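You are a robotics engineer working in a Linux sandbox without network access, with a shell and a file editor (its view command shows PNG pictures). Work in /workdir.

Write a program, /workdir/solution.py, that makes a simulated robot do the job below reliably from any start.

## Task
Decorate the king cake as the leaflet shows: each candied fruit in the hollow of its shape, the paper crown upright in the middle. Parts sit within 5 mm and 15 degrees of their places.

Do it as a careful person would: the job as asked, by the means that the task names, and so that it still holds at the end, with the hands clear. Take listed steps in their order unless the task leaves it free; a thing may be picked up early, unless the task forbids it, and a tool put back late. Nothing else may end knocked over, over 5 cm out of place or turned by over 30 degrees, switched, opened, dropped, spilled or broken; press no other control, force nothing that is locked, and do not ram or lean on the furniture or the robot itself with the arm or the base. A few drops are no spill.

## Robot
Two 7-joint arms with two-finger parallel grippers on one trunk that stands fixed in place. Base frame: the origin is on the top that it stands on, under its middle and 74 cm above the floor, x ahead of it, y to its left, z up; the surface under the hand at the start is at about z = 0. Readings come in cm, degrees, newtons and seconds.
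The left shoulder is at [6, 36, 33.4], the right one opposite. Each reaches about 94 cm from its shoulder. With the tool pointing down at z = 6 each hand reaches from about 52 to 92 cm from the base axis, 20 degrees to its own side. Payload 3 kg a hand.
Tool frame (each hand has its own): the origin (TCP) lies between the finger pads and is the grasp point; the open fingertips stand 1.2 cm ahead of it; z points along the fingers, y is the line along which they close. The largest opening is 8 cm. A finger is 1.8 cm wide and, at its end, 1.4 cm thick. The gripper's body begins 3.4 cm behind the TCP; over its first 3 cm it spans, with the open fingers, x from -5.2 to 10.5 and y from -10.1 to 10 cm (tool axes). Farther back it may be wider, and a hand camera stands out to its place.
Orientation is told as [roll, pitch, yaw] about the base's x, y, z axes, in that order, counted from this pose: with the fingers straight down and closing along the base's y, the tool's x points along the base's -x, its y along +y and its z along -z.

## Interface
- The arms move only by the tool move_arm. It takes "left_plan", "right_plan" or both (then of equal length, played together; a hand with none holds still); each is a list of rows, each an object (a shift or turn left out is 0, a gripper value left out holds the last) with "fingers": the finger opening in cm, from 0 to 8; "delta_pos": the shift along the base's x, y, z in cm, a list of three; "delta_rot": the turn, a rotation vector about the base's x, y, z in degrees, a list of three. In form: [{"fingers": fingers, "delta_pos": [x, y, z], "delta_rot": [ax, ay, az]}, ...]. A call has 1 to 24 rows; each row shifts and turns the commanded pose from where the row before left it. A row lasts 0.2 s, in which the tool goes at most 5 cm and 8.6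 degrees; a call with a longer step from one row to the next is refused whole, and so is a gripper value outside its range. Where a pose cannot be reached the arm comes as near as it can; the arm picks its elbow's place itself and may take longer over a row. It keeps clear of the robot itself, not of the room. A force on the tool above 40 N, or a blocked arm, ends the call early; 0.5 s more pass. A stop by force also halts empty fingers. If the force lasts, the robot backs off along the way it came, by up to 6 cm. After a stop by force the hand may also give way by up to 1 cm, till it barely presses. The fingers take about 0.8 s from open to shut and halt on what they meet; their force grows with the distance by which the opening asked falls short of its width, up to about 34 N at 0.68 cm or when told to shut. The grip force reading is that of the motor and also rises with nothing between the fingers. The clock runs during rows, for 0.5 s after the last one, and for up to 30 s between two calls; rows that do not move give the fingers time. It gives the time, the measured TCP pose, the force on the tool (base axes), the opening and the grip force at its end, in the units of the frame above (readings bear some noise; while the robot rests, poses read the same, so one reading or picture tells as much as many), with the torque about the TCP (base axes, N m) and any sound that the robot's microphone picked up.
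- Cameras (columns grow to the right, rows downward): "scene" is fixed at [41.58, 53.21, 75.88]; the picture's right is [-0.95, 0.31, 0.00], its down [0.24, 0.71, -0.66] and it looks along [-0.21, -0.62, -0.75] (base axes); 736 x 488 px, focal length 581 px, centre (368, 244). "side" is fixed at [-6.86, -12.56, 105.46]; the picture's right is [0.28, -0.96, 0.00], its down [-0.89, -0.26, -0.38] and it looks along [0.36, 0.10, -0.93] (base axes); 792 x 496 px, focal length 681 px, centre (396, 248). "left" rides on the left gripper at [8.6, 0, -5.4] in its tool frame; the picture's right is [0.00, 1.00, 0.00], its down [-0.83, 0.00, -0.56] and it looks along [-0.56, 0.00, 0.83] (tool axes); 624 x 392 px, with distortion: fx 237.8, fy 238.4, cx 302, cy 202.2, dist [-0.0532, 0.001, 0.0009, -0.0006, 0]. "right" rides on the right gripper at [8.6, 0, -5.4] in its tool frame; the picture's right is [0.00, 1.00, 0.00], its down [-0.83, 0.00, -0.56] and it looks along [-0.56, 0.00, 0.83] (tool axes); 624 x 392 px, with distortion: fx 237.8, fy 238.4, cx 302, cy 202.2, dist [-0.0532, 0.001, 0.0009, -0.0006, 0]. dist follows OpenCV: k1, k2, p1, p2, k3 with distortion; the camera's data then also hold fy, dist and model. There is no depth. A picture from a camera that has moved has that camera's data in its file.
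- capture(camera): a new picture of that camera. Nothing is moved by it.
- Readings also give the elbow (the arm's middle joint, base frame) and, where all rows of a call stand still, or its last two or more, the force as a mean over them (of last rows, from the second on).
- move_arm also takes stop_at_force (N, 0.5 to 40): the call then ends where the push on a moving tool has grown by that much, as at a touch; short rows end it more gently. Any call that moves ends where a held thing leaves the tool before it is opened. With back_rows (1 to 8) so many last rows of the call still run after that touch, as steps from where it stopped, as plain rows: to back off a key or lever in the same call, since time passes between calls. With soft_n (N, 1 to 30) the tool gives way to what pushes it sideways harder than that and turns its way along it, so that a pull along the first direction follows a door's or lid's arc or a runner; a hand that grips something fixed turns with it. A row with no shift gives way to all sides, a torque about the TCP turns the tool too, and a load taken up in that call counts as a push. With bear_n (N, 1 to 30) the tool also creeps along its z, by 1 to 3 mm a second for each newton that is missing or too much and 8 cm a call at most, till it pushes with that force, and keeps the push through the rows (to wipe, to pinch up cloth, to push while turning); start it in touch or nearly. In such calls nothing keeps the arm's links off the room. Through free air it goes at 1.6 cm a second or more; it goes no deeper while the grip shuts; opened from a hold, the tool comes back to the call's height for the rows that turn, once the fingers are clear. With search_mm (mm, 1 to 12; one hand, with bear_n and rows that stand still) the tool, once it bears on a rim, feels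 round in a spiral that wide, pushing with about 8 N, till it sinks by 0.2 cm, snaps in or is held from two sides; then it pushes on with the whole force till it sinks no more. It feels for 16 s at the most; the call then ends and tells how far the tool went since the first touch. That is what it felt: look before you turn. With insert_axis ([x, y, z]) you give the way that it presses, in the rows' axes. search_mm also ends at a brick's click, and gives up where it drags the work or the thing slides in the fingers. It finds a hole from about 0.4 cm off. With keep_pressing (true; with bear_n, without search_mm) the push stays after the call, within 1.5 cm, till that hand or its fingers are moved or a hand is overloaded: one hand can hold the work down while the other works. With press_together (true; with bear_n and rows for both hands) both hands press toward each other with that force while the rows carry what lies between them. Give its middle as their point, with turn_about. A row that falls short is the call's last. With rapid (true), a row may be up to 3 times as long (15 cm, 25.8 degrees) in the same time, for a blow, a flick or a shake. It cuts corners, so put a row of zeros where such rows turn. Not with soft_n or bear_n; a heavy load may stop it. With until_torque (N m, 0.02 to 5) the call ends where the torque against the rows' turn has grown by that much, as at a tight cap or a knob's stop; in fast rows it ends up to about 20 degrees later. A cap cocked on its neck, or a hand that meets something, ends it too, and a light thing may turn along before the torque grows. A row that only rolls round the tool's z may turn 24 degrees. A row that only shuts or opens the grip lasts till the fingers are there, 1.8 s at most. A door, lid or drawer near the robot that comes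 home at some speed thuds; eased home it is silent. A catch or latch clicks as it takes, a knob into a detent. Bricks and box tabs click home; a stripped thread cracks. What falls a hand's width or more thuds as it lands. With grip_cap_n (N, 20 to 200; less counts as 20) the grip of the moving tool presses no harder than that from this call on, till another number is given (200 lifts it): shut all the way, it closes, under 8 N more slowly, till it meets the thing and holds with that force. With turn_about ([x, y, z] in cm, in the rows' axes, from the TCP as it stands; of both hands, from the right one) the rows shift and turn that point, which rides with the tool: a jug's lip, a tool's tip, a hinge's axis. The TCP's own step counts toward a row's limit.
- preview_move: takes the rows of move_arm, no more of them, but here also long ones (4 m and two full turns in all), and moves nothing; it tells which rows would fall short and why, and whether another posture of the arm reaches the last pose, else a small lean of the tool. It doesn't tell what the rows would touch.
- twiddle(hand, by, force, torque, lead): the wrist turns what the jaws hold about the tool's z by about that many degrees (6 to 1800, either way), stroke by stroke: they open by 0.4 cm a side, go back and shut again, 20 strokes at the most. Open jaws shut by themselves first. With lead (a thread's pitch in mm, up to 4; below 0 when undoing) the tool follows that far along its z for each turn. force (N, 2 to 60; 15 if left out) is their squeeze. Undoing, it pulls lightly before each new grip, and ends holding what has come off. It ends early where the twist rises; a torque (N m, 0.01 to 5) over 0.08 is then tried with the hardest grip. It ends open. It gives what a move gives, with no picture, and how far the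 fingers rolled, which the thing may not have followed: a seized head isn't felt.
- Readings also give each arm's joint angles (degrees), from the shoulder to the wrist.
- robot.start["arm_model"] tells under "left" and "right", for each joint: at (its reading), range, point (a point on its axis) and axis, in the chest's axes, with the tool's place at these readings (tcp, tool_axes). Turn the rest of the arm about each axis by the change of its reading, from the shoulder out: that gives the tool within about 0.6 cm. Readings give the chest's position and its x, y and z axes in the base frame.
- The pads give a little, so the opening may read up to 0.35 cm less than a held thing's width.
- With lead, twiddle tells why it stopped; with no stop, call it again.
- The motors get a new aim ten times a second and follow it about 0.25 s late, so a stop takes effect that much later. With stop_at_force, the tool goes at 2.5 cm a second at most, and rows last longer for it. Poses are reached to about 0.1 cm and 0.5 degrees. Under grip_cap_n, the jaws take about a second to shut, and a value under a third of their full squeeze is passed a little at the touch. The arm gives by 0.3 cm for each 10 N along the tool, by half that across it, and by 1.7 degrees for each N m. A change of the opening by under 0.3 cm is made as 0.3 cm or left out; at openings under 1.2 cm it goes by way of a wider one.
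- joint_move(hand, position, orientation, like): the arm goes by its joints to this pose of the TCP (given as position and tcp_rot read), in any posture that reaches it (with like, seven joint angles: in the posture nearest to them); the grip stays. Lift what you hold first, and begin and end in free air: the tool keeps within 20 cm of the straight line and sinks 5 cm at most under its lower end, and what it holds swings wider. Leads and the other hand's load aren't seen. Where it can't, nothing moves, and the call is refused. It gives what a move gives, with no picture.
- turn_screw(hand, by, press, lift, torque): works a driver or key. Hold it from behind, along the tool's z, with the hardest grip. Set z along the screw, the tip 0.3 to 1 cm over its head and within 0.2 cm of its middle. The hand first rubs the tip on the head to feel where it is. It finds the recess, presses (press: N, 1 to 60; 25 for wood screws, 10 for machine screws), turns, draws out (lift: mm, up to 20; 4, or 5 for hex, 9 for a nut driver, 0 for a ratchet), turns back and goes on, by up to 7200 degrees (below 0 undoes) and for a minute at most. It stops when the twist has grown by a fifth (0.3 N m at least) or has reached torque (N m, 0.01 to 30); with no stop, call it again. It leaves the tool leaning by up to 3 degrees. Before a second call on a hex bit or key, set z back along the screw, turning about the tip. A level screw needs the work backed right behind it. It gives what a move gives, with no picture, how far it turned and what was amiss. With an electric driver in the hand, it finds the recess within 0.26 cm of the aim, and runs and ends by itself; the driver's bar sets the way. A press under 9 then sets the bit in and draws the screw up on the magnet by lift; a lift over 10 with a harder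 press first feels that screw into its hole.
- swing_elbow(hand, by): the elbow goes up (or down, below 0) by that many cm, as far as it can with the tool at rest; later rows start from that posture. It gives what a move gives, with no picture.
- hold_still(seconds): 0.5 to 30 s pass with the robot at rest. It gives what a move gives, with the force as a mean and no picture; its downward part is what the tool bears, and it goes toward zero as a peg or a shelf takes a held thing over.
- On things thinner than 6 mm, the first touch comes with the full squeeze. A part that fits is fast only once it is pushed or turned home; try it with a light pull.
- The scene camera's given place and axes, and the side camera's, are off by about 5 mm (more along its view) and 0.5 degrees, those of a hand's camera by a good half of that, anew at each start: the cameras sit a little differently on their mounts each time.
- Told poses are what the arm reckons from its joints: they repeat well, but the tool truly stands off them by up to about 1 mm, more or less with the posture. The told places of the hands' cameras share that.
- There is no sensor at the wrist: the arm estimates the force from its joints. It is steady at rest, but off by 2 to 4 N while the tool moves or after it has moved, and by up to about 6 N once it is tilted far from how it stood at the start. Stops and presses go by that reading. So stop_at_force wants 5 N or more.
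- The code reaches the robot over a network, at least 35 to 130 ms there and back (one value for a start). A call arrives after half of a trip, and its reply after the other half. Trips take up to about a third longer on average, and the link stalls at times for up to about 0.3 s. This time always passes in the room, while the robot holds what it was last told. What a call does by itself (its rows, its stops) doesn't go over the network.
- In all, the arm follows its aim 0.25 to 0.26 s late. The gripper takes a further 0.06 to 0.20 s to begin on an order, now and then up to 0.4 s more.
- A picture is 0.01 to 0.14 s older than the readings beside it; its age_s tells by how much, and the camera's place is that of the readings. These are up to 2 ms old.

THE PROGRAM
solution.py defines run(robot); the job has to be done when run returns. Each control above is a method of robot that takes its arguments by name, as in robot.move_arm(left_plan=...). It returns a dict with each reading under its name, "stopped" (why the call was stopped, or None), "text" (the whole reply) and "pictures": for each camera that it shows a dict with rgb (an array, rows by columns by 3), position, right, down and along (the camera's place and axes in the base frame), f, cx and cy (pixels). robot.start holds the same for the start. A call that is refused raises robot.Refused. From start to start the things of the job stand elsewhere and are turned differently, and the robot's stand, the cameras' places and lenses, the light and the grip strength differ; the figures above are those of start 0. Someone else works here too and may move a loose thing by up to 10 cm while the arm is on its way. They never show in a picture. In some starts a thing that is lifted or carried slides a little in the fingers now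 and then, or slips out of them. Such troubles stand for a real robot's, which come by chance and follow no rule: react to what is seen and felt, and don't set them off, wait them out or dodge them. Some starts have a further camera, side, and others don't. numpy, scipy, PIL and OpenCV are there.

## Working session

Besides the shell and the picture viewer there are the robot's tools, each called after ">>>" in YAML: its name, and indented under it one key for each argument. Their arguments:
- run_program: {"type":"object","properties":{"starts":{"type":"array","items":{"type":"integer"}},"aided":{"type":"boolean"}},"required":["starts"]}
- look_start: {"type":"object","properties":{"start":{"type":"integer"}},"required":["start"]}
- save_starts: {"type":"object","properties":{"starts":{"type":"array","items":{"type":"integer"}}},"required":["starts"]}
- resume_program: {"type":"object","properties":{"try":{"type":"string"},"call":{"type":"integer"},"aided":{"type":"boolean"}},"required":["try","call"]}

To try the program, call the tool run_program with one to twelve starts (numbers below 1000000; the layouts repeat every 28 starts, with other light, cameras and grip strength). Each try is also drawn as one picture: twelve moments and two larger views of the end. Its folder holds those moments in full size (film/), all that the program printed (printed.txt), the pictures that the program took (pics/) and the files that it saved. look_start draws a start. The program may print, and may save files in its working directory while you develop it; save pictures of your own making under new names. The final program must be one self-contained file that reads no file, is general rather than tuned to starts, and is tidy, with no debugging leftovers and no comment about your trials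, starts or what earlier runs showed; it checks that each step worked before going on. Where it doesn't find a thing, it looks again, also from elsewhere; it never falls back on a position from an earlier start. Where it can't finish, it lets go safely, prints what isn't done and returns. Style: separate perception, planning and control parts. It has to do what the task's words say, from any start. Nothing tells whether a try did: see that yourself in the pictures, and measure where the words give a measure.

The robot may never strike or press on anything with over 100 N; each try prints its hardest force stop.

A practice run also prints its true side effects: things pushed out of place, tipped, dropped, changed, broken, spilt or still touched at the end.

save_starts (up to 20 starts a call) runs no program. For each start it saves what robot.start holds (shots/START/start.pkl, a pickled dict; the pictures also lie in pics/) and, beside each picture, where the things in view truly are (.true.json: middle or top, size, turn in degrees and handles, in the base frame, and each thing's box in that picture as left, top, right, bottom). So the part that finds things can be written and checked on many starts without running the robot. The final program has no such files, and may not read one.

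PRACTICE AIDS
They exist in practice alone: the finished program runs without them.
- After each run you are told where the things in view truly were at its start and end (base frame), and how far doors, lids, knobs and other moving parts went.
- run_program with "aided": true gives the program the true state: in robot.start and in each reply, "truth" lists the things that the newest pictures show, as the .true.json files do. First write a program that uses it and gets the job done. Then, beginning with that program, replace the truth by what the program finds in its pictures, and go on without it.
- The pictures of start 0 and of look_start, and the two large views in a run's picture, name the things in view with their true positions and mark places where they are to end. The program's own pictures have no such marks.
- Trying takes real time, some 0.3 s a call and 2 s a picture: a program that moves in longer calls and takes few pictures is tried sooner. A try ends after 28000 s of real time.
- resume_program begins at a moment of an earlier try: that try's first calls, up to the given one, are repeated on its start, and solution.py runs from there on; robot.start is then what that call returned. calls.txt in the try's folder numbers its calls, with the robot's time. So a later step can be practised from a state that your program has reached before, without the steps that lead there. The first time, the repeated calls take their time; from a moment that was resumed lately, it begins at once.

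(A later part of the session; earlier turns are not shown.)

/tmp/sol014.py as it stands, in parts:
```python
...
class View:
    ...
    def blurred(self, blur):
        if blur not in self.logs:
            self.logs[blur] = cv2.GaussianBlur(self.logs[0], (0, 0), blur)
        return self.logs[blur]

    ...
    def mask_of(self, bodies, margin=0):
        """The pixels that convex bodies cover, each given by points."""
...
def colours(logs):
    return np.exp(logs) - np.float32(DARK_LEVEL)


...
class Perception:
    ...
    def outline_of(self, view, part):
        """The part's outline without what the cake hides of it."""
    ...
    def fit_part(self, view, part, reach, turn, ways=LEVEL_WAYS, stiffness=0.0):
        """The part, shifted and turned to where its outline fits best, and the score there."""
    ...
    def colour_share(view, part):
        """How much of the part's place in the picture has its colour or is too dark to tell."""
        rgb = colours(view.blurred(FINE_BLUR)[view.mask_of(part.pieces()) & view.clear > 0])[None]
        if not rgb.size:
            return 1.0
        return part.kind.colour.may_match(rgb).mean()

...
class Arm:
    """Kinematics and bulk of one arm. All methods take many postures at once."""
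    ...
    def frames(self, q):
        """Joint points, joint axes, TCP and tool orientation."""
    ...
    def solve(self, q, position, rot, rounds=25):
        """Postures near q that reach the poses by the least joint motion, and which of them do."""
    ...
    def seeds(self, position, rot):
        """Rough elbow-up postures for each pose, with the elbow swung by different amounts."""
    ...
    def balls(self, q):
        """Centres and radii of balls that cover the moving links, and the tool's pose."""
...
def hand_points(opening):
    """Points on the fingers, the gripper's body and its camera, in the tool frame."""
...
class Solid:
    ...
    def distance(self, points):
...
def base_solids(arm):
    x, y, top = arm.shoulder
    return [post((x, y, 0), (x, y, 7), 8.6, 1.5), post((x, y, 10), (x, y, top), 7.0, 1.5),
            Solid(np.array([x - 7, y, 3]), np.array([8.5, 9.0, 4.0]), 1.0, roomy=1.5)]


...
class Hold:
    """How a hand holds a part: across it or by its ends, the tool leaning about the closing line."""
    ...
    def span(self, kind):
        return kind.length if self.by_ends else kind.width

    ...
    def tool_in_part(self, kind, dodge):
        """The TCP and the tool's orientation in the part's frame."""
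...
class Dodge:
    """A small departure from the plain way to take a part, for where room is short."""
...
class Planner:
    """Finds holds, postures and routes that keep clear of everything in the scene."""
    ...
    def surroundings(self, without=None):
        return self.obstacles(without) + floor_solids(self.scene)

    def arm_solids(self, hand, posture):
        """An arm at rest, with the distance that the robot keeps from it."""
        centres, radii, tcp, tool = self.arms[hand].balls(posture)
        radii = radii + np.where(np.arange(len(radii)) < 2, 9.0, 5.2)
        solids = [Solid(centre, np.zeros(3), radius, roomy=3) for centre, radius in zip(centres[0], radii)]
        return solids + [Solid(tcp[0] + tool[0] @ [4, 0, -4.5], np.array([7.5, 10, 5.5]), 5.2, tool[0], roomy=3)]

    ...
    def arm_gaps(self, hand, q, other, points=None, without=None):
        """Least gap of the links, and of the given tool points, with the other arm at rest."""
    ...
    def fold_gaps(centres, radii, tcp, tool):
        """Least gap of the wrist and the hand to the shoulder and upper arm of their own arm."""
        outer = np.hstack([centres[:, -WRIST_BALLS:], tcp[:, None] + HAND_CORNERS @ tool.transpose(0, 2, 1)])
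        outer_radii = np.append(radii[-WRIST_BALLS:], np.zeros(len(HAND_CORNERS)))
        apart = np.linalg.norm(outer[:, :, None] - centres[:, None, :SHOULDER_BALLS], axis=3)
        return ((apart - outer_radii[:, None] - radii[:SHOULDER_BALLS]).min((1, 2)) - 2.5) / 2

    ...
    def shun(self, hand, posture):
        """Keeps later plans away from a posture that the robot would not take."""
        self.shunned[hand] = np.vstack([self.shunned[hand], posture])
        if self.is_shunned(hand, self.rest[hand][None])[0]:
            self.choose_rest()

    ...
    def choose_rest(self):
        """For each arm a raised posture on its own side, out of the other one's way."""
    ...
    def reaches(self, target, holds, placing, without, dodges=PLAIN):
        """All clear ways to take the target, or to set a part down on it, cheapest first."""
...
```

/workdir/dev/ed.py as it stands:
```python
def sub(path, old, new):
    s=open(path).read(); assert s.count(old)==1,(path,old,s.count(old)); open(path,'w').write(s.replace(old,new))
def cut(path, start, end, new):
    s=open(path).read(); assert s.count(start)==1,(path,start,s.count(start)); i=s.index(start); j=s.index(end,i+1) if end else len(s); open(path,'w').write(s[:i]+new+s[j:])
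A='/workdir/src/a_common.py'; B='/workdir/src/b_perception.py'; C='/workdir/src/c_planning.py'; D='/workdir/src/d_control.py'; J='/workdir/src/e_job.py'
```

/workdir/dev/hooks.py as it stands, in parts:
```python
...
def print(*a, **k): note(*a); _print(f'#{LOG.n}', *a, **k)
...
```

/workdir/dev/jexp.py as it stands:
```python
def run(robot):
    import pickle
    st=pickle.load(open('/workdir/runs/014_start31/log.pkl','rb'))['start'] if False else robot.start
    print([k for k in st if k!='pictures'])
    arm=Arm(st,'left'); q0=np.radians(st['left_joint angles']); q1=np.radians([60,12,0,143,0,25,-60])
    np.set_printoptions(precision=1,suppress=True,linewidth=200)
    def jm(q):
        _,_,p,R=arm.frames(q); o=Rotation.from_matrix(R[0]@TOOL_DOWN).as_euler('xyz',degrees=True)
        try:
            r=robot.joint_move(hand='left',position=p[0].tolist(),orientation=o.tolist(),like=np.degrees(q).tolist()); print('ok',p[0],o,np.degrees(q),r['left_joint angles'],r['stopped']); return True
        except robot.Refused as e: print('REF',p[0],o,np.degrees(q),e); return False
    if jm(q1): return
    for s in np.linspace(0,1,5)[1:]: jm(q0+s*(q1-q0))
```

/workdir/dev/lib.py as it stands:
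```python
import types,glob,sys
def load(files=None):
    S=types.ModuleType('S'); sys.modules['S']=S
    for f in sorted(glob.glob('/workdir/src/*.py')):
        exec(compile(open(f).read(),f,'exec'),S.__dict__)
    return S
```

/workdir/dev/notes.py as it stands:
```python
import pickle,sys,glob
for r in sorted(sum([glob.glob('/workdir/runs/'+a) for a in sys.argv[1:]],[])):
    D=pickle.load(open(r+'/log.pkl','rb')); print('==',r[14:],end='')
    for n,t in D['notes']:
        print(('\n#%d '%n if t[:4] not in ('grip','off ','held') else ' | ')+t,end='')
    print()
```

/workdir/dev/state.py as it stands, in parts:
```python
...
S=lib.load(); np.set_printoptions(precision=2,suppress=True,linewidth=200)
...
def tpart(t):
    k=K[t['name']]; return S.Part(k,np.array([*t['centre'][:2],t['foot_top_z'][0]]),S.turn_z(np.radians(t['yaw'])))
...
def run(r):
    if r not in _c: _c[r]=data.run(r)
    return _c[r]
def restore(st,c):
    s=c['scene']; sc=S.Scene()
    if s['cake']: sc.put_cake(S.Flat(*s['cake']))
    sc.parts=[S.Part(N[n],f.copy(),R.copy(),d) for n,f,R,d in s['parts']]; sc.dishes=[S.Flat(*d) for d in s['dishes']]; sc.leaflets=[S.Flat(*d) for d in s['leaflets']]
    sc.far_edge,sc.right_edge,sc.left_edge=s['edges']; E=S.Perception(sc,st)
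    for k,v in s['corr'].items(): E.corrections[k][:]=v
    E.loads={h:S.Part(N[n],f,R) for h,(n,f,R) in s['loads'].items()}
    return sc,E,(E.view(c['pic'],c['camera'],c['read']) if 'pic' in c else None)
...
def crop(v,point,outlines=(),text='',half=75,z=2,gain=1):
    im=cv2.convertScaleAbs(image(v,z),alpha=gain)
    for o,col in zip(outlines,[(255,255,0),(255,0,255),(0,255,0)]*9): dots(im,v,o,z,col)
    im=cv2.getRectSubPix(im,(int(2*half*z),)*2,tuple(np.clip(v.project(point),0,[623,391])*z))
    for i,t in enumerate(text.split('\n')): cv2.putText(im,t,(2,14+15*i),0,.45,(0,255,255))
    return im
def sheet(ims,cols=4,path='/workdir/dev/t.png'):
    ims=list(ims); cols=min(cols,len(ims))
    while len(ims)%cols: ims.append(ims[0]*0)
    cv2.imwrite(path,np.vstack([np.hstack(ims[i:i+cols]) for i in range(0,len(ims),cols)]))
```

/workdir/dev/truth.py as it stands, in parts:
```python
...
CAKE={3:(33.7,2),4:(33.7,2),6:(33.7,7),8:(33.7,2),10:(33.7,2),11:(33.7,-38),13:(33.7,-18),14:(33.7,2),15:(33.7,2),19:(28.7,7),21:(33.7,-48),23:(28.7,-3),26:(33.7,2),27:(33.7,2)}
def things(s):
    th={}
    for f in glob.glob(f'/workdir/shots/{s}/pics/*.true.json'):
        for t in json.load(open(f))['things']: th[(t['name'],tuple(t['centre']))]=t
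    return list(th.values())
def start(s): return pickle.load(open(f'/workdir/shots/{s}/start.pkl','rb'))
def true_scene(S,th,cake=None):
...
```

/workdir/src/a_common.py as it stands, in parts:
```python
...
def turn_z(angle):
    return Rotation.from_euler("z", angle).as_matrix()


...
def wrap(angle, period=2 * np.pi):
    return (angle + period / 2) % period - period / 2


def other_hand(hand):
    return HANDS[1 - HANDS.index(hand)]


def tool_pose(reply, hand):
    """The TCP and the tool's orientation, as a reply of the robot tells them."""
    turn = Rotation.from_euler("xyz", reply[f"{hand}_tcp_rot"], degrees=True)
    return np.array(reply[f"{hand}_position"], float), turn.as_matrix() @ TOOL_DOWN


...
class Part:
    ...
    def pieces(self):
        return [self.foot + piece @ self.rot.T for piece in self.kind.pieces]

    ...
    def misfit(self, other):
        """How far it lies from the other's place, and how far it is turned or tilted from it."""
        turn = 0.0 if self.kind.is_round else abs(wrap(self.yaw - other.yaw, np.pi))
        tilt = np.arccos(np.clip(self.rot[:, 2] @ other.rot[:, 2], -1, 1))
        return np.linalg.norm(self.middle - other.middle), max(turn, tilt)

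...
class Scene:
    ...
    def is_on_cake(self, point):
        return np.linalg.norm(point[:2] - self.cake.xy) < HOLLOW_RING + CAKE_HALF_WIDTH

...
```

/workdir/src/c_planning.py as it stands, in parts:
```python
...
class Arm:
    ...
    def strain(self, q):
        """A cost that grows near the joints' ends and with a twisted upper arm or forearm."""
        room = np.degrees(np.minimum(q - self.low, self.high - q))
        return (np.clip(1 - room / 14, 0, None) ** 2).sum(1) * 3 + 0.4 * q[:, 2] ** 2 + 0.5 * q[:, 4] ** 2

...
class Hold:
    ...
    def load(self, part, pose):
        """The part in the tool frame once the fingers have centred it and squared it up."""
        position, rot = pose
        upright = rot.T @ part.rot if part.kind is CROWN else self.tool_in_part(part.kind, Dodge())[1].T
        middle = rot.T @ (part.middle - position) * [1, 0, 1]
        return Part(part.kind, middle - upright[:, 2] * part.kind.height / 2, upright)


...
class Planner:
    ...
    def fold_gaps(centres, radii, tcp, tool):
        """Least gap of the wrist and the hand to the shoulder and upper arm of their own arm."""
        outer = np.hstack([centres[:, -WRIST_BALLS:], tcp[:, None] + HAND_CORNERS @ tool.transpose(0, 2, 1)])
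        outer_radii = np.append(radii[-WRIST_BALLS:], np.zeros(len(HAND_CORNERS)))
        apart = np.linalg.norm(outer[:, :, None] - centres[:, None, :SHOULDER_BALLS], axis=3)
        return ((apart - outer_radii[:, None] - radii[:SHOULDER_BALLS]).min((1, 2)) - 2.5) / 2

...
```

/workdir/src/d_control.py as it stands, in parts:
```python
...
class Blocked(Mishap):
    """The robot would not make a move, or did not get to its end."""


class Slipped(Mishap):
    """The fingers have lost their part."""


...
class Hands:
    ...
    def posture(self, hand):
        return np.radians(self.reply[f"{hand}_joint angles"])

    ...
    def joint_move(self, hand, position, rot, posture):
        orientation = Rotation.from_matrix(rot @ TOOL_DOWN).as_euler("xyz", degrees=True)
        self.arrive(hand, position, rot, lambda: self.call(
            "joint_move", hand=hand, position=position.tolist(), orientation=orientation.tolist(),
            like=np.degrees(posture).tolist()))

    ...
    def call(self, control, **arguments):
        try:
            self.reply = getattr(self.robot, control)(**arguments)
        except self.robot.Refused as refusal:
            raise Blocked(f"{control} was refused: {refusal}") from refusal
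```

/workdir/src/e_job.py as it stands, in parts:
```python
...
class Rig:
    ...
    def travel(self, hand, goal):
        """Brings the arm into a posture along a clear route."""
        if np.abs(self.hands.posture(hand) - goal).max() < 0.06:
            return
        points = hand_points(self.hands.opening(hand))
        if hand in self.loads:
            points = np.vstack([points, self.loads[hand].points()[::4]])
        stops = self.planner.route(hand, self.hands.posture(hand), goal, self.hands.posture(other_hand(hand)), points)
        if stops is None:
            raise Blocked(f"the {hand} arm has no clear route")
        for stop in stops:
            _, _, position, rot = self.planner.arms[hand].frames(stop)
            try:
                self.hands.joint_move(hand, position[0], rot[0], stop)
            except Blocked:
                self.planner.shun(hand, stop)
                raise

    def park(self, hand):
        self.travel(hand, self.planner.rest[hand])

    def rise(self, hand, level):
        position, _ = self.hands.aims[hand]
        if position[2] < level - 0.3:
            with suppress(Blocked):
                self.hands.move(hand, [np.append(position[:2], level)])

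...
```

>>> resume_program:
  try: "014_start31"
  call: 116

```text
start 31: the program ran to its end; ended at 210 s after 5 calls; force stops 0; side effects: rei strip1 is still touched; picture: runs/019_start31/film.png
truly, at the start (base frame, cm): candied orange middle [19.8, 30.1, 1.2], turned 38.0 degrees; candied cherry middle [28.1, -26.6, 1.4], turned -11.0 degrees; candied pumpkin strip middle [27.5, 26.0, 1.1], turned 29.0 degrees; candied fig middle [39.2, -19.5, 1.8], turned -20.0 degrees; candied orange middle [33.8, -26.3, 1.2], turned 25.0 degrees; candied cherry middle [30.3, 34.1, 1.4], turned 40.0 degrees; candied pumpkin strip middle [27.5, -19.9, 1.1], turned 27.0 degrees; candied fig middle [21.6, 23.9, 1.8], turned 5.0 degrees; candied orange middle [32.7, 27.8, 1.2], turned 5.0 degrees; candied cherry middle [25.2, 31.9, 1.4], turned 19.0 degrees; candied pumpkin strip middle [39.7, -26.0, 1.1], turned -19.0 degrees; candied fig middle [33.5, -19.6, 1.8], turned 21.0 degrees; paper crown middle [9.2, -14.8, 2.0], turned -113.0 degrees; leaflet middle [61.4, -7.6, 13.3], turned -88.0 degrees; fruit dish middle [33.5, -22.9, 0.6], turned -86.0 degrees; king cake middle [33.7, 2.0, 2.8], turned -90.0 degrees
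truly, at the end (base frame, cm): candied orange middle [19.8, 30.1, 1.2], turned 38.0 degrees; candied cherry middle [28.1, -26.6, 1.4], turned -11.0 degrees; candied pumpkin strip middle [29.6, -4.9, 9.5], turned 60.0 degrees; candied fig middle [39.2, -19.5, 1.8], turned -20.0 degrees; candied orange middle [37.8, -5.1, 5.6], turned 114.0 degrees; candied cherry middle [30.3, 34.1, 1.4], turned 40.0 degrees; candied pumpkin strip middle [29.6, 9.1, 5.6], turned -60.0 degrees; candied fig middle [21.6, 23.9, 1.8], turned 5.0 degrees; candied orange middle [25.5, 2.0, 5.6], turned 1.0 degrees; candied cherry middle [25.2, 31.9, 1.4], turned 19.0 degrees; candied pumpkin strip middle [39.7, -26.0, 1.1], turned -19.0 degrees; candied fig middle [33.5, -19.6, 1.8], turned 21.0 degrees; paper crown middle [9.2, -14.8, 2.0], turned -113.0 degrees; king cake middle [33.7, 2.0, 2.8], turned -90.0 degrees; fruit dish middle [33.5, -22.9, 0.6], turned -86.0 degrees; leaflet middle [61.4, -7.6, 13.3], turned -88.0 degrees
['stopped', 'text', 'time_s', 'left_position', 'left_tcp_rot', 'left_ft_force', 'left_moment', 'left_opening', 'left_grip_force', 'left_joint angles', 'left_elbow', 'right_position', 'right_tcp_rot', 'right_ft_force', 'right_moment', 'right_opening', 'right_grip_force', 'right_joint angles', 'right_elbow', "left joints allow a turn about the tool's z of", 'chest position', 'chest axes', 'head pan, tilt', 'arm_model']
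REF [29.6 -4.8 10.6] [   0.    0. -120.] [ 60.  12.   0. 143.   0.  25. -60.] it found no way there; nothing moved
ok [34.2 14.3 10.3] [  13.5    7.5 -144.7] [  95.6   16.4  -71.1  154.2 -105.8  -15.7   -9.9] [94.9, 16.5, -70.4, 153.9, -106.8, -15.8, -8.8] None
ok [38.1  5.7 10. ] [  18.7   11.3 -134.8] [ 83.7  14.9 -47.4 150.5 -70.5  -2.1 -26.6] [82.1, 14.6, -45.9, 150.4, -71.5, -1.7, -26.0] None
ok [37.  -0.  10.2] [  13.9    9.1 -125.5] [ 71.8  13.4 -23.7 146.8 -35.2  11.4 -43.3] [70.2, 13.4, -22.3, 146.6, -36.4, 11.7, -42.6] None
ok [29.6 -4.8 10.6] [   0.    0. -120.] [ 60.  12.   0. 143.   0.  25. -60.] [60.5, 12.0, -0.5, 143.0, 0.3, 24.9, -60.2] None
```

```bash
cd /workdir && python3 - <<'E'
import pickle
D=pickle.load(open('/workdir/runs/014_start31/log.pkl','rb'))
print([e['kw'] for e in D['log'] if e['n']==61])
E
sed -i 's/q1=np.radians(\[60,12,0,143,0,25,-60\])/q1=np.radians([68,-62,-96,171,-50,77,61])/; s/    print(\[k for k.*//; s/np.linspace(0,1,5)/np.linspace(0,1,9)/' dev/jexp.py; cat src/a_common.py src/b_perception.py src/c_planning.py dev/jexp.py > solution.py
```

```text
[{'hand': 'left', 'position': [20.070993626866183, 30.271048418322977, 10.601237043310299], 'orientation': [-0.0002529002785249912, 42.00174754839306, 18.613118463701788], 'like': [68.36110658995024, -61.70786545015721, -96.301159703088, 171.34506262705708, -49.5123591278473, 76.79114665458754, 61.250566639843434]}]
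```

>>> resume_program:
  try: "014_start31"
  call: 60

```text
start 31: the program ran to its end; ended at 116 s after 9 calls; force stops 0; side effects: none; picture: runs/020_start31/film.png
truly, at the start (base frame, cm): candied orange middle [19.8, 30.1, 1.2], turned 38.0 degrees; candied cherry middle [28.1, -26.6, 1.4], turned -11.0 degrees; candied pumpkin strip middle [27.5, 26.0, 1.1], turned 29.0 degrees; candied fig middle [39.2, -19.5, 1.8], turned -20.0 degrees; candied orange middle [33.8, -26.3, 1.2], turned 25.0 degrees; candied cherry middle [30.3, 34.1, 1.4], turned 40.0 degrees; candied pumpkin strip middle [27.5, -19.9, 1.1], turned 27.0 degrees; candied fig middle [21.6, 23.9, 1.8], turned 5.0 degrees; candied orange middle [32.7, 27.8, 1.2], turned 5.0 degrees; candied cherry middle [25.2, 31.9, 1.4], turned 19.0 degrees; candied pumpkin strip middle [39.7, -26.0, 1.1], turned -19.0 degrees; candied fig middle [33.5, -19.6, 1.8], turned 21.0 degrees; paper crown middle [9.2, -14.8, 2.0], turned -113.0 degrees; leaflet middle [61.4, -7.6, 13.3], turned -88.0 degrees; fruit dish middle [33.5, -22.9, 0.6], turned -86.0 degrees; king cake middle [33.7, 2.0, 2.8], turned -90.0 degrees
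truly, at the end (base frame, cm): candied orange middle [19.8, 30.1, 1.2], turned 38.0 degrees; candied cherry middle [28.1, -26.6, 1.4], turned -11.0 degrees; candied pumpkin strip middle [27.5, 26.0, 1.1], turned 29.0 degrees; candied fig middle [39.2, -19.5, 1.8], turned -20.0 degrees; candied orange middle [37.8, -5.1, 5.6], turned 114.0 degrees; candied cherry middle [30.3, 34.1, 1.4], turned 40.0 degrees; candied pumpkin strip middle [27.5, -19.9, 1.1], turned 27.0 degrees; candied fig middle [21.6, 23.9, 1.8], turned 5.0 degrees; candied orange middle [30.5, 30.0, 1.2], turned 8.0 degrees; candied cherry middle [25.2, 31.9, 1.4], turned 19.0 degrees; candied pumpkin strip middle [39.7, -26.0, 1.1], turned -19.0 degrees; candied fig middle [33.5, -19.6, 1.8], turned 21.0 degrees; paper crown middle [9.2, -14.8, 2.0], turned -113.0 degrees; fruit dish middle [26.2, 29.0, 0.6], turned -70.0 degrees; cinnamon shaker middle [34.7, 55.5, 4.1], turned -90.0 degrees; king cake middle [33.7, 2.0, 2.8], turned -90.0 degrees
REF [20.5 30.6 10.6] [-0.2 41.2 18.4] [ 68. -62. -96. 171. -50.  77.  61.] it found no way there; nothing moved
ok [35.8 29.8 20. ] [  4.   21.5 -19.4] [ 24.6 -18.2 -10.3 156.7  -9.8  62.7   1.4] [23.3, -18.0, -9.0, 156.6, -9.3, 62.7, 0.8] None
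ok [35.2 32.9 21.2] [  5.4  19.4 -10. ] [ 30.8 -24.4 -22.5 158.8 -15.5  64.8   9.9] [29.1, -24.2, -20.9, 158.8, -14.6, 64.5, 9.2] None
ok [34.  35.2 21.3] [ 4.9 18.7 -2. ] [ 37.  -30.7 -34.8 160.8 -21.2  66.8  18.4] [36.4, -30.4, -34.0, 160.9, -20.9, 66.6, 18.3] None
ok [32.4 36.5 20.2] [ 3.2 19.8  4.8] [ 43.2 -37.  -47.  162.8 -27.   68.9  26.9] [42.0, -36.3, -45.7, 163.0, -26.3, 68.4, 26.3] None
ok [30.3 36.7 18.2] [ 1.3 22.9 10.2] [ 49.4 -43.2 -59.3 164.9 -32.8  70.9  35.5] [50.2, -44.1, -60.1, 164.8, -33.6, 71.5, 36.3] None
ok [27.8 35.7 15.6] [-0.2 27.8 14.2] [ 55.6 -49.5 -71.5 166.9 -38.5  72.9  44. ] [53.6, -46.2, -68.9, 167.4, -35.7, 70.7, 41.3] None
ok [24.6 33.5 12.9] [-0.8 34.1 16.9] [ 61.8 -55.7 -83.8 169.  -44.2  75.   52.5] [61.0, -51.3, -81.5, 169.4, -41.1, 72.0, 49.6] None
REF [20.5 30.6 10.6] [-0.2 41.2 18.4] [ 68. -62. -96. 171. -50.  77.  61.] it found no way there; nothing moved
```

```bash
cd /workdir && cat > dev/dbg1.py <<'E'
from state import *
st,C=run('014_start31'); arm=S.Arm(st,'left')
Q=np.radians([[43.2,-37,-47,162.8,-27,68.9,26.9],[49.4,-43.2,-59.3,164.9,-32.8,70.9,35.5],[55.6,-49.5,-71.5,166.9,-38.5,72.9,44],[53.6,-46.2,-68.9,167.4,-35.7,70.7,41.3],[61.8,-55.7,-83.8,169,-44.2,75,52.5],[61.0,-51.3,-81.5,169.4,-41.1,72.0,49.6],[68,-62,-96,171,-50,77,61],[72,-23,-60,172,-57,47,-16]])
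c,r,tcp,tool=arm.balls(Q)
print(S.Planner.fold_gaps(c,r,tcp,tool))
for s in S.base_solids(arm): 
    g=s.distance(c[:,4:].copy())-r[4:]; print(g.min(1),g.argmin(1)+4)
    P=tcp[:,None]+S.hand_points(3.)@tool.transpose(0,2,1); print('  hand',s.distance(P).min(1))
print(c[:,6]); print(c[:,13])
D=pickle.load(open('/workdir/runs/014_start31/log.pkl','rb'))
for e in D['log']:
    if e['name']=='joint_move' and 352<e['n']<362: print(e['n'],np.round(e['kw']['like']),np.round(e['kw']['position']),np.round(e['kw']['orientation']))
E
python3 dev/dbg1.py; cat dev/feas.py dev/truth.py
```

```text
[2.67 2.07 1.93 2.   1.61 1.53 1.08 1.41]
[27.54 24.95 21.8  21.75 17.98 18.06 14.   18.44] [16 16 16 16 16 16 16 16]
  hand [18.29 15.85 12.8  12.76  8.51  8.63  4.4   8.64]
[15.21 14.02 12.89 12.61 11.69 11.47 10.13  9.98] [13 13 13 13 13 13 13 13]
  hand [10.05  8.32  6.53  6.47  4.58  4.64  2.87  8.43]
[34.01 31.38 28.18 28.14 24.34 24.43 20.22 22.94] [16 16 16 16 16 16 16 16]
  hand [24.92 22.47 18.91 18.87 14.7  14.82 10.17 13.33]
[[-0.43 50.34 62.01]
 [-0.67 54.7  59.31]
 [-0.14 58.84 55.9 ]
 [-0.1  57.27 57.4 ]
 [ 1.15 62.43 51.93]
 [ 1.57 60.85 54.1 ]
 [ 3.02 65.31 47.46]
 [10.18 46.33 64.09]]
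[[31.85 39.31 42.56]
 [30.96 41.53 40.13]
 [30.16 42.67 36.86]
 [29.94 42.34 36.98]
 [29.2  42.56 32.95]
 [29.07 42.17 33.2 ]
 [27.93 41.24 28.96]
 [27.67 30.33 32.79]]
354 [-10. -20.   0. 136.   0.  64.  90.] [ 49. -44.  36.] [   0.    0. -100.]
356 [ 70. -13. -48. 171. -17.  61.   7.] [20. 30. 11.] [  0.  42. -34.]
import sys,time,itertools; sys.path.insert(0,'dev')
import lib,truth,numpy as np
S=lib.load(); np.set_printoptions(precision=1,suppress=True,linewidth=200)
for s in map(int,sys.argv[1:]):
    t0=time.time(); sc=truth.true_scene(S,truth.things(s),truth.CAKE.get(s)); P=S.Planner(truth.start(s),sc)
    P.choose_rest(); out=[]; q=dict(P.rest)
    for k in S.LEAFLET_STEPS:
        while sc.empty_seats(k):
            T=P.transfers(sc.loose_parts(k),sc.empty_seats(k),q)
            if not T: T=list(itertools.islice(P.relays(sc.loose_parts(k),sc.empty_seats(k),q),6)); out.append('RELAY')
            if not T: out.append('NONE'); break
            for t in T:
                h=t.pick.hold; o=S.other_hand(h.hand)
                r0=P.route(h.hand,q[h.hand],t.pick.posture,P.rest[o],S.hand_points(t.pick.opening))
                rt=r0 and P.route(h.hand,t.pick.posture,t.place.posture,P.rest[o],S.hand_points(k.width))
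                if rt: break
                out.append('x')
            if not P.route(o,q[o],P.rest[o],q[h.hand],S.hand_points(3)): out.append('NOPARK')
            q[o]=P.rest[o]
            out.append(f"{h.hand[0]}{h.lean_degrees:+d}{'E' if h.by_ends else ''}:{t.cost:.0f}"+''.join('' if r and len(r)==1 else c+str(len(r) if r else 'X') for c,r in (('a',r0),('/',rt))))
            out[-1]+='(f%.1f)'%(t.place.tcp[2]-t.pick.tcp[2]) if k is S.CROWN else ''; t.part.foot=t.seat.foot; t.part.rot=t.seat.rot; q[h.hand]=t.place.posture
        out.append('|')
    print(s,' '.join(out),'%.0fs'%(time.time()-t0),flush=True)
import pickle, json, glob
CAKE={3:(33.7,2),4:(33.7,2),6:(33.7,7),8:(33.7,2),10:(33.7,2),11:(33.7,-38),13:(33.7,-18),14:(33.7,2),15:(33.7,2),19:(28.7,7),21:(33.7,-48),23:(28.7,-3),26:(33.7,2),27:(33.7,2)}
def things(s):
    th={}
    for f in glob.glob(f'/workdir/shots/{s}/pics/*.true.json'):
        for t in json.load(open(f))['things']: th[(t['name'],tuple(t['centre']))]=t
    return list(th.values())
def start(s): return pickle.load(open(f'/workdir/shots/{s}/start.pkl','rb'))
def true_scene(S,th,cake=None):
    np=S.np; K={'candied orange':S.ORANGE,'candied cherry':S.CHERRY,'candied fig':S.FIG,'candied pumpkin strip':S.STRIP,'paper crown':S.CROWN}
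    sc=S.Scene()
    for t in th:
        c=np.array(t['centre'],float); y=np.radians(t['yaw'])
        if t['name'] in K: sc.parts.append(S.Part(K[t['name']],np.array([c[0],c[1],t['foot_top_z'][0]]),S.turn_z(y)))
        if t['name']=='king cake': sc.put_cake(S.Flat(c[:2],y+np.pi/2))
        if t['name']=='fruit dish': sc.dishes.append(S.Flat(c[:2],y+np.pi/2))
    if sc.cake is None: sc.put_cake(S.Flat(np.array(cake,float),0.))
    for t in th:
        c=np.array(t['centre'],float); y=np.radians(t['yaw'])+np.pi/2
        if t['name']=='leaflet' and abs(c[1]-sc.cake.xy[1])<20: sc.leaflets=[S.Flat(c[:2]-9.65*S.heading(y)[:2],y)]
    if not sc.leaflets: sc.leaflets=[S.Flat(sc.cake.xy+[18,2],0.)]
    sc.far_edge=sc.cake.xy[0]+39; sc.right_edge=sc.cake.xy[1]-60
    sc.left_edge=sc.cake.xy[1]+50; sc.leaflets.append(S.Flat(sc.cake.xy+[13,76],0.))
    return sc
```

```bash
cd /workdir && cat > dev/e2.py <<'E'
from ed import *
sub(C,'''        return (np.clip(1 - room / 14, 0, None) ** 2).sum(1) * 3 + 0.4 * q[:, 2] ** 2 + 0.5 * q[:, 4] ** 2''',
'''        twist = q[:, [2, 4]] ** 2
        return (np.clip(1 - room / 14, 0, None) ** 2).sum(1) * 3 + (0.45 * twist + 0.35 * twist ** 2).sum(1)''')
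sub(C,'.min((1, 2)) - 2.5) / 2','.min((1, 2)) - 4.7) / 1.5')
sub(D,'''class Slipped(Mishap):''','''class Declined(Blocked):
    """The robot refused a move, and nothing has moved."""


class Slipped(Mishap):''')
sub(D,'''    """The robot would not make a move, or did not get to its end."""''','''    """A move did not get to its end."""''')
sub(D,'raise Blocked(f"{control} was refused','raise Declined(f"{control} was refused')
cut(J,'''        for stop in stops:
''','    def park(','''        for stop in stops:
            self.swing(hand, stop)

    def swing(self, hand, goal, splits=2):
        """A straight joint move, made in halves where the robot refuses the whole."""
        _, _, position, rot = self.planner.arms[hand].frames(goal)
        try:
            self.hands.joint_move(hand, position[0], rot[0], goal)
        except Blocked as blocked:
            if not (splits and isinstance(blocked, Declined)):
                self.planner.shun(hand, goal)
                raise
            self.swing(hand, (self.hands.posture(hand) + goal) / 2, splits - 1)
            self.swing(hand, goal, splits - 1)

''')
E
cd dev && python3 e2.py && cd .. && export OMP_NUM_THREADS=1 && (python3 dev/feas.py 3 6 19 4 8 10 14 > /tmp/f1 & python3 dev/feas.py 15 26 27 23 21 11 0 > /tmp/f2; wait; cat /tmp/f1 /tmp/f2)
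```

```text
3 x x x r+10:4 l+20:4a2 RELAY NONE | l+30:6 l+10:2 r+0:1 | r+0:1 l+42:8 l+0:1a2 | l-10:2 l+30:5 l+30:7 | l+20:14a2(f1.4) | 33s
6 l+30:7 l-10:2 r+0:3 | r+0:1/2 l-20:4 l+0:2 | l+42:8 r+0:1 r+0:1 | x x x r+20:3 l+10:2 l-20:4 | r+30:11(f1.5) | 20s
19 l+30:6a2 l+10:2 r+20:4 | r-10:3 l+20:3a2 l-10:3 | l+30:6 l+0:1 r+0:1 | l+20:5a2 l+0:2 l+20:3 | RELAY r+42:11a2(f0.1) l+0:7a2(f1.5) | 23s
4 l+30:6a2 l-10:2 r+10:3 | r+0:1 l+20:3a2 l+0:2 | l+30:6 r+0:1 r+0:1 | l+0:2a2 l+0:2 l+20:3 | r+10:9(f1.5) | 15s
8 l+30:6a2 l+10:4a2/2 l+10:2 | l+20:3 l+10:2 r+0:1/2 | r+0:1 l+30:6a2 l+10:2a2 | l-10:2 l+10:2 l+20:3 | r-10:8a2/2(f1.5) | 15s
10 l+20:4a2 l+10:5/2 l+0:1 | l+10:2 l+20:6 l+10:4a2 | l-10:2 l+20:4 l-10:2 | l+0:1 l+10:2 r+42:8 | r+30:12(f1.5) | 21s
14 l+20:4a2 l+0:3 l+0:2 | l+10:2 l+20:7 r-10:3 | l+0:1a2 l+30:5 l+10:2 | l+20:6/2 l+0:1 l+10:2 | r+30:12a2(f1.5) | 17s
15 l+30:7a2 l+10:4a2/2 l+0:1 | l-10:2 l+10:2 r+0:1 | r+0:1 l-20:4a2 l+0:1 | l-10:2 l+10:2a2 l+20:3 | r-10:8/2(f1.5) | 15s
26 l+30:10 l+10:3a2/2 l+10:2 | l+20:3 l+0:1 r+0:1 | r+0:2 l+30:5a2 l+0:1 | l-10:2 l+10:3 l+20:4 | r+0:7/2(f1.5) | 15s
27 l+20:4 l+0:4/2 l+0:1 | l+10:2 l+10:3 r-20:3 | r+10:2 l-20:4a2 l+0:1a2 | l+20:6/2 l+0:1 l+0:2 | r+0:7(f1.5) | 14s
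23 l+42:11a2 l-20:4 r+20:5 | r-10:2a2 l+30:5a2 l+20:4 | l+42:9 l-20:3 r+10:2 | r+30:6 l-20:3a2 l+30:5 | RELAY NONE | 34s
21 r+30:6a2 r+0:4 r+0:2 | r+30:5 r+10:4 r+0:1 | r+0:2 r+30:6 r+0:2 | r-20:4 r+0:1 r-20:3 | r-10:9(f1.5) | 15s
11 l+0:2a2 r+30:8 r+10:2 | r+0:1 r+30:9 r+42:8 | r+30:7 r+20:3 l+0:1a2 | l+10:2 r+30:6 r+0:1 | r+20:9a2/2(f1.5) | 14s
0 l+30:6a2 l+0:1 r+10:4 | r+0:1 r+30:7 r+0:1 | r+10:2 r+0:1 l+20:3a2 | r+20:5 r+0:1 r+10:2 | r+30:17(f1.4) | 15s
```

```bash
cd /workdir && cat > dev/e3.py <<'E'
from ed import *
sub(C,'.min((1, 2)) - 4.7) / 1.5','.min((1, 2)) - 2.5) / 4')
E
cd dev && python3 e3.py && cd .. && cat > dev/dbg1.py <<'E'
import sys; sys.path.insert(0,'dev')
import lib,truth,numpy as np
S=lib.load(); np.set_printoptions(precision=1,suppress=True,linewidth=200)
s=int(sys.argv[1]); xy=np.array(list(map(float,sys.argv[2:4])))
sc=truth.true_scene(S,truth.things(s),truth.CAKE.get(s)); P=S.Planner(truth.start(s),sc); P.choose_rest()
print({h:(np.degrees(q),P.arms[h].frames(q)[2]) for h,q in P.rest.items()})
print([(p.kind.name[:4],p.foot[:2],round(np.degrees(p.yaw))) for p in sc.parts if np.linalg.norm(p.foot[:2]-xy)<12], [(d.xy,np.degrees(d.yaw)) for d in sc.dishes],sc.cake.xy)
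part=min(sc.parts,key=lambda p:np.linalg.norm(p.foot[:2]-xy)); print(part.kind.name,part.foot)
for alone in (0,1):
    if alone: sc.parts=[part]
    holds=[S.Hold(h,l,e) for h in S.HANDS for l in S.LEAN_DEGREES for e in ((False,) if part.kind.is_round else (False,True))]
    R=P.reaches(part,holds,False,part,S.PLAIN+S.DODGES)
    seen=set()
    for r in R:
        if r.hold not in seen: seen.add(r.hold); c,rad,tcp,tool=P.arms[r.hold.hand].balls(r.posture); print(alone,r.hold,round(r.cost,1),np.degrees(r.posture),P.fold_gaps(c,rad,tcp,tool)*4+2.5)
E
python3 dev/dbg1.py 3 19.8 30.1; python3 - <<'E'
import sys; sys.path.insert(0,'/workdir/dev')
import truth
for s in range(28):
    th=truth.things(s); c=[t for t in th if t['name']=='paper crown']; k=[t['centre'][:2] for t in th if t['name']=='king cake'] or truth.CAKE.get(s)
    print(s,[t['centre'][:2] for t in c],k,end=' | ')
E
```

```text
{'left': (array([-30. , -19.9,  -0. , 135.6,   0. ,  64.3,  90. ]), array([[44.1, 58. , 36. ]])), 'right': (array([-10. , -19.9,  -0. , 135.6,  -0. ,  64.3,  90. ]), array([[ 49.3, -43.6,  36. ]]))}
[('oran', array([19.8, 30.1]), 38), ('pump', array([27.5, 26. ]), 29), ('cher', array([30.3, 34.1]), 40), ('fig', array([21.6, 23.9]), 5), ('cher', array([25.2, 31.9]), 19)] [(array([ 33.5, -22.9]), np.float64(3.999999999999993)), (array([26.2, 29. ]), np.float64(20.000000000000004))] [33.7  2. ]
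orange [19.8 30.1  0.4]
0 Hold(hand='left', lean_degrees=42, by_ends=False) 18.2 [ 67.4 -64.6 -97.5 171.3 -51.4  78.4  63.6] [4.5]
1 Hold(hand='left', lean_degrees=42, by_ends=True) 6.7 [ 69.8 -13.2 -46.9 171.4 -16.   61.3   6.6] [6.1]
1 Hold(hand='left', lean_degrees=42, by_ends=False) 16.7 [ 67.4 -64.6 -97.5 171.3 -51.4  78.4  63.6] [4.5]
0 [[19.9, -57.4]] [[33.7, -8.0]] | 1 [[39.9, -49.4]] [[33.7, -8.0]] | 2 [[26.8, -40.7]] [[33.7, 7.0]] | 3 [[9.2, -14.8]] (33.7, 2) | 4 [[35.8, -38.7]] (33.7, 2) | 5 [[43.4, -27.0]] [[33.7, 2.0]] | 6 [[30.2, -35.7]] (33.7, 7) | 7 [[35.3, -48.9]] [[33.7, 2.0]] | 8 [[36.6, -43.2]] (33.7, 2) | 9 [[14.9, -84.7]] [[33.7, -38.0]] | 10 [[26.0, -43.9]] (33.7, 2) | 11 [[54.8, -73.2]] (33.7, -38) | 12 [[50.6, -36.7]] [[33.7, 2.0]] | 13 [[18.7, -67.1]] (33.7, -18) | 14 [[27.3, -44.9]] (33.7, 2) | 15 [[39.1, -38.3]] (33.7, 2) | 16 [[35.7, -40.6]] [[33.7, 2.0]] | 17 [[49.7, -41.7]] [[33.7, -3.0]] | 18 [[24.2, -39.5]] [[28.7, 7.0]] | 19 [[8.1, -21.5]] (28.7, 7) | 20 [[14.2, -80.8]] [[33.7, -38.0]] | 21 [[12.1, -80.4]] (33.7, -48) | 22 [[36.0, -39.8]] [[33.7, 2.0]] | 23 [[3.1, -12.6]] (28.7, -3) | 24 [[23.1, -58.7]] [[33.7, -18.0]] | 25 [[38.5, -54.8]] [[33.7, -8.0]] | 26 [[49.7, -37.4]] (33.7, 2) | 27 [[50.0, -30.7]] (33.7, 2) | 
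```

```bash
cd /workdir && cat > dev/dbg2.py <<'E'
import sys; sys.path.insert(0,'dev')
import lib,truth,numpy as np
S=lib.load(); np.set_printoptions(precision=1,suppress=True,linewidth=200)
s=int(sys.argv[1]); xy=np.array(list(map(float,sys.argv[2:4]))); hand=sys.argv[4]
sc=truth.true_scene(S,truth.things(s),truth.CAKE.get(s)); P=S.Planner(truth.start(s),sc); P.choose_rest()
part=min(sc.parts,key=lambda p:np.linalg.norm(p.foot[:2]-xy)); arm=P.arms[hand]
sol=P.surroundings(part); riv=P.arm_solids(S.other_hand(hand),P.rest[S.other_hand(hand)])
for e in (False,True):
  for lean in (0,20,30,42,-20,-30,-42):
    for spin in (0,180):
        h=S.Hold(hand,lean,e); tcp,tool=h.tool_in_part(part.kind,S.Dodge()); F=part.rot@S.turn_z(np.radians(spin)); p=part.foot+F@tcp; R=F@tool
        pts=p+S.hand_points(h.span(part.kind)+1.3)@R.T
        g=[so.distance(pts.copy()).min() for so in sol]; i=int(np.argmin(np.array(g)/[so.roomy for so in sol]))
        q,ok=arm.solve(arm.seeds(p[None],R[None])[0],p,R); txt=''
        for qq in q[ok][:2]:
            c,rad,_,_=arm.balls(qq); gg=np.array([so.distance(c[0].copy())-rad for so in riv]); j=np.unravel_index(gg.argmin(),gg.shape)
            txt+=' | %s riv %.1f %s all %.1f'%(np.degrees(qq).round(),gg.min(),tuple(map(int,j)),P.arm_gaps(hand,qq[None],P.rest[S.other_hand(hand)],without=part)[0])
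        print(e,lean,spin,'hand %.1f'%g[i],sol[i].centre,txt)
E
python3 dev/dbg2.py 3 19.8 30.1 right
```

```text
False 0 0 hand -3.4 [ 6.  36.   3.5]  | [78. 48. -0. 95.  0. 37. 40.] riv -8.1 (1, 14) all -2.7 | [ 63.  50.  17.  94. -21.  39.  52.] riv -8.1 (1, 14) all -2.7
False 0 180 hand -3.5 [ 6.  36.   3.5]  | [  78.   48.    0.   95.    0.   37. -140.] riv -8.1 (1, 14) all -2.7 | [  63.   50.   17.   94.  -21.   39. -128.] riv -8.1 (1, 14) all -2.7
False 20 0 hand -1.4 [ 6.  36.   3.5]  | [71. 56.  6. 76.  8. 64. 32.] riv -12.1 (1, 11) all -4.0 | [ 57.  60.  25.  76. -11.  64.  42.] riv -9.7 (1, 12) all -3.2
False 20 180 hand -4.8 [ 6.  36.   3.5]  | [  92.   46.  -14.  106.  -15.   15. -120.] riv -10.2 (1, 14) all -3.4 | [  80.   45.   -2.  104.  -37.   19. -105.] riv -10.2 (1, 14) all -3.4
False 30 0 hand -0.6 [ 6.  36.   3.5]  | [69. 64.  7. 62. 11. 79. 31.] riv -10.9 (1, 11) all -3.6 | [57. 67. 27. 63. -8. 78. 39.] riv -8.8 (1, 11) all -2.9
False 30 180 hand -5.2 [ 6.  36.   3.5]  | [ 104.   50.  -27.  109.  -25.    6. -104.] riv -7.9 (1, 14) all -2.6 | [ 93.  47. -18. 106. -49.  11. -87.] riv -7.9 (1, 14) all -2.6
False 42 0 hand 0.3 [ 6.  36.   3.5] 
False 42 180 hand -5.4 [ 6.  36.   3.5]  | [121.  60. -46. 110. -34.  -3. -82.] riv -3.5 (1, 14) all -2.1 | [112.  54. -38. 105. -67.   5. -58.] riv -3.5 (1, 14) all -1.3
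False -20 0 hand -4.7 [ 6.  36.   3.5]  | [ 92.  46. -14. 106. -15.  15.  60.] riv -10.2 (1, 14) all -3.4 | [ 80.  45.  -2. 104. -37.  19.  75.] riv -10.2 (1, 14) all -3.4
False -20 180 hand -2.3 [ 6.  36.   3.5]  | [  71.   56.    6.   76.    8.   64. -148.] riv -12.1 (1, 11) all -4.0 | [  57.   60.   25.   76.  -11.   64. -138.] riv -9.7 (1, 12) all -3.2
False -30 0 hand -5.1 [ 6.  36.   3.5]  | [104.  50. -27. 109. -25.   6.  76.] riv -7.9 (1, 14) all -2.6 | [ 93.  47. -18. 106. -49.  11.  93.] riv -7.9 (1, 14) all -2.6
False -30 180 hand -0.5 [26.2 29.   0. ]  | [  69.   64.    7.   63.   11.   79. -149.] riv -10.9 (1, 11) all -3.6 | [  57.   67.   27.   63.   -8.   78. -141.] riv -8.8 (1, 11) all -2.9
False -42 0 hand -2.3 [  -0.   -0. -500.]  | [121.  60. -46. 110. -34.  -3.  98.] riv -3.5 (1, 14) all -2.1 | [115.  56. -42. 106. -58.   2. 116.] riv -3.5 (1, 14) all -1.5
False -42 180 hand -2.3 [  -0.   -0. -500.] 
True 0 0 hand -0.3 [16.8 25.6  0. ]  | [ 78.  48.   0.  95.   0.  37. -50.] riv -8.1 (1, 14) all -2.7 | [ 63.  50.  16.  94. -20.  39. -38.] riv -8.1 (1, 14) all -2.7
True 0 180 hand -3.5 [ 6.  36.   3.5]  | [ 98.  51. -22.  94.  26.  40. 115.] riv -9.7 (1, 11) all -3.2 | [ 95.  50. -19.  94.  23.  39. 116.] riv -9.5 (1, 11) all -3.2
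True 20 0 hand -1.5 [ 6.  36.   3.5]  | [ 87.  55.  -7.  79. -10.  60. -40.] riv -9.4 (1, 13) all -3.1 | [ 73.  56.  12.  79. -27.  63. -31.] riv -9.6 (1, 12) all -3.2
True 20 180 hand -1.6 [ 6.  36.   3.5]  | [ 64.  47.  14. 104.  19.  20. 107.] riv -7.0 (1, 11) all -2.3 | [ 57.  48.  20. 105.   6.  18. 116.] riv -5.3 (1, 12) all -1.8
True 30 0 hand -2.6 [ 6.  36.   3.5]  | [ 90.  61.  -9.  68. -13.  73. -38.] riv -10.2 (1, 13) all -4.2 | [ 77.  62.  10.  67. -30.  77. -31.] riv -10.1 (1, 13) all -3.7
True 30 180 hand -0.1 [16.8 25.6  0. ]  | [ 53.  49.  25. 106.  30.  14.  92.] riv -6.5 (1, 12) all -2.2 | [ 42.  54.  35. 108.   1.  11. 113.] riv -2.7 (1, 12) all -0.9
True 42 0 hand -4.0 [ 6.  36.   3.5]  | [ 92.  74. -11.  47. -16.  92. -38.] riv -8.7 (1, 13) all -5.6 | [ 83.  74.   7.  46. -33.  95. -33.] riv -8.9 (1, 13) all -5.6
True 42 180 hand -0.4 [21.6 23.9  1.8]  | [ 40.  55.  39. 107.  43.  10.  70.] riv -4.8 (1, 12) all -1.6 | [ 31.  62.  46. 110.   9.   6.  96.] riv -1.5 (1, 12) all -0.5
True -20 0 hand -0.1 [16.8 25.6  0. ]  | [ 63.  47.  15. 104.  17.  19. -71.] riv -6.6 (1, 11) all -2.2 | [ 51.  50.  26. 105.  -7.  19. -55.] riv -3.6 (1, 12) all -1.2
True -20 180 hand -3.7 [ 6.  36.   3.5]  | [118.  71. -52.  78.  38.  67. 116.] riv -9.8 (1, 13) all -4.9 | [118.  71. -52.  78.  38.  67. 116.] riv -9.8 (1, 13) all -4.9
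True -30 0 hand -0.5 [26.2 29.   0. ]  | [ 52.  49.  26. 106.  27.  13. -86.] riv -6.2 (1, 12) all -2.1 | [ 42.  54.  35. 108.  -0.  11. -67.] riv -2.6 (1, 12) all -0.9
True -30 180 hand -3.7 [ 6.  36.   3.5]  | [121.  85. -67.  66.  47.  83. 116.] riv -9.2 (1, 13) all -5.7 | [121.  85. -67.  66.  47.  83. 116.] riv -9.2 (1, 13) all -5.7
True -42 0 hand -2.3 [  -0.   -0. -500.]  | [  39.   56.   41.  107.   40.    9. -107.] riv -4.6 (1, 12) all -1.5 | [ 30.  62.  46. 110.   8.   6. -84.] riv -1.4 (1, 12) all -0.5
True -42 180 hand -2.3 [  -0.   -0. -500.]  | [  69.   81.   44.   44.  -67.  105. -206.] riv -9.0 (1, 13) all -5.6 | [  69.   81.   44.   44.  -67.  105. -206.] riv -9.0 (1, 13) all -5.6
```

```bash
cd /workdir && python3 dev/notes.py 014_start28 | sed -n '8,14p' | cut -c1-160; cat > dev/dbg1.py <<'E'
from state import *
ims=[]
st,C=run('014_start28')
for n in (171,196,203):
    c=[c for c in C if c['n']<=n and 'sight' in c['where']][-1]; sc,E,v=restore(st,c)
    tcp,R=S.tool_pose(c['read'],c['camera']); p=min([p for p in sc.parts if p.kind is S.FIG],key=lambda p:np.linalg.norm(p.foot[:2]-tcp[:2]))
    T=min([tpart(t) for t in c['truth'] if t['name']=='candied fig'],key=lambda t:t.misfit(p)[0])
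    seen,score=E.fit_part(v,p,1.2 if tcp[2]>8 else .8,.4); o=E.outline_of(v,p)
    print(c['n'],tcp,'known',p.foot-T.foot,'seen',seen.foot-T.foot,'score %.2f share %.2f colour %.2f'%(score,o.share,E.colour_share(v,seen)))
    m=v.mask_of(T.pieces())&v.clear>0; rgb=S.colours(v.blurred(.8)[m])[None]; h=cv2.cvtColor(rgb,cv2.COLOR_RGB2HSV)[0]; h[:,0]=S.wrap(h[:,0],360); print(np.percentile(h,[10,50,90],axis=0).T)
    ims.append(crop(v,p.middle,[E.outline_of(v,T).points,E.outline_of(v,seen).points],str(c['n']),gain=1.3))
for r,n in (('014_start28',300),('014_start31',325)):
    st,C=run(r)
    for c in [c for c in C if c['n']>=n-5 and any(k in c['where'] for k in('set_down','examine','inspect'))]:
        sc,E,v=restore(st,c); p=[p for p in sc.parts if p.kind is S.CROWN]
        if not p or not sc.is_on_cake(p[0].foot): continue
        p=p[0]; T=[tpart(t) for t in c['truth'] if t['name']=='paper crown']
        seen,score=E.fit_part(v,p,1.5,1.5); o=E.outline_of(v,p)
        print(r,c['n'],c['where'],'seen',seen.foot-p.foot,[t.foot-p.foot for t in T],'score %.2f share %.2f colour %.2f'%(score,o.share,E.colour_share(v,seen)))
        m=v.mask_of(p.pieces())&v.clear>0; rgb=S.colours(v.blurred(.8)[m])[None]; h=cv2.cvtColor(rgb,cv2.COLOR_RGB2HSV)[0]; h[:,0]=S.wrap(h[:,0],360); print(np.percentile(h,[10,50,90],axis=0).T.tolist())
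        ims.append(crop(v,p.middle,[E.outline_of(v,seen).points],str(c['n']),gain=1.3))
sheet(ims)
E
python3 dev/dbg1.py | cut -c1-260
```

```text
#130 pumpki r+0 c1 [32.59 14.25] | grip 1.42 8.9N | off [-0.01  0.07  0.  ] 2
#148 fig r+0 c2 [ 39.9  -31.93] | grip 2.7 2.9N | off [-0.1  -0.03  0.  ] 0
#166 fig r-20 c4 [ 34.33 -32.83]
#171 Trying again: the fig is not where it was.
#174 fig r+0 c2 [26.36 12.99] | grip 2.67 4.1N | off [ 0.01 -0.17  0.  ] 0
#191 fig r-20 c4 [ 34.29 -32.77]
#196 Trying again: the fig is not where it was.
171 [ 34.32 -32.82   5.04] known [ 0. -0.  0.] seen [ 0.   -0.03  0.  ] score 0.20 share 1.00 colour 0.52
[[ 6.12 22.96 33.58]
 [ 0.13  0.21  0.31]
 [29.08 36.39 86.59]]
196 [ 34.24 -32.85   5.01] known [-0.07  0.03  0.  ] seen [-0.1   0.03  0.  ] score 0.19 share 1.00 colour 0.51
[[ 7.45 21.42 32.88]
 [ 0.14  0.21  0.32]
 [29.03 36.01 78.56]]
203 [ 34.33 -32.8    5.08] known [-0.02  0.03  0.  ] seen [ 0.05 -0.1   0.  ] score 0.20 share 1.00 colour 0.52
[[ 7.26 22.48 34.46]
 [ 0.13  0.21  0.3 ]
 [28.55 36.33 89.54]]
014_start28 300 decorate/bring/deliver/set_down seen [ 0.   -0.16  0.  ] [array([-0.1 , -0.26,  0.  ])] score 0.52 share 1.00 colour 0.94
[[27.93274688720703, 34.2955322265625, 37.070866394042966], [0.714600944519043, 0.885212779045105, 0.9446043074131012], [80.0483512878418, 104.05966186523438, 120.47956237792968]]
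014_start28 303 decorate/inspect/follow_cake/look_at/look_from seen [-1.7 -1.7  0. ] [array([-0.1 , -0.15,  0.  ])] score 0.13 share 1.00 colour 0.62
[[25.05919494628906, 33.034393310546875, 35.93388671875], [0.2912855386734009, 0.4626631736755371, 0.5898573875427247], [87.53964080810547, 108.16027069091797, 126.7792236328125]]
014_start28 305 decorate/inspect/examine/look_at/look_from seen [-1.7  -1.65  0.  ] [array([-0.12, -0.15,  0.  ])] score 0.11 share 1.00 colour 0.73
[[28.091598510742188, 34.859130859375, 36.95005798339844], [0.4066363573074341, 0.5999032855033875, 0.6681655645370483], [94.49600982666016, 129.18968200683594, 148.5491943359375]]
014_start31 328 decorate/bring/deliver/set_down seen [-1.65  1.5   0.  ] [array([0.02, 0.16, 0.  ])] score 0.16 share 1.00 colour 0.67
[[29.48601531982422, 35.41510009765625, 37.088653564453125], [0.3490440249443054, 0.6644752621650696, 0.8065606951713562], [80.93584823608398, 107.86566543579102, 123.59481048583984]]
014_start31 330 decorate/bring/deliver/set_down/examine/look_at/look_from seen [-1.7  1.4  0. ] [array([0.02, 0.16, 0.  ])] score 0.12 share 1.00 colour 0.63
[[26.81884002685547, 34.62825012207031, 36.77602996826172], [0.39749422669410706, 0.5847039818763733, 0.725217628479004], [96.39393539428711, 124.21711730957031, 157.46635894775392]]
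```

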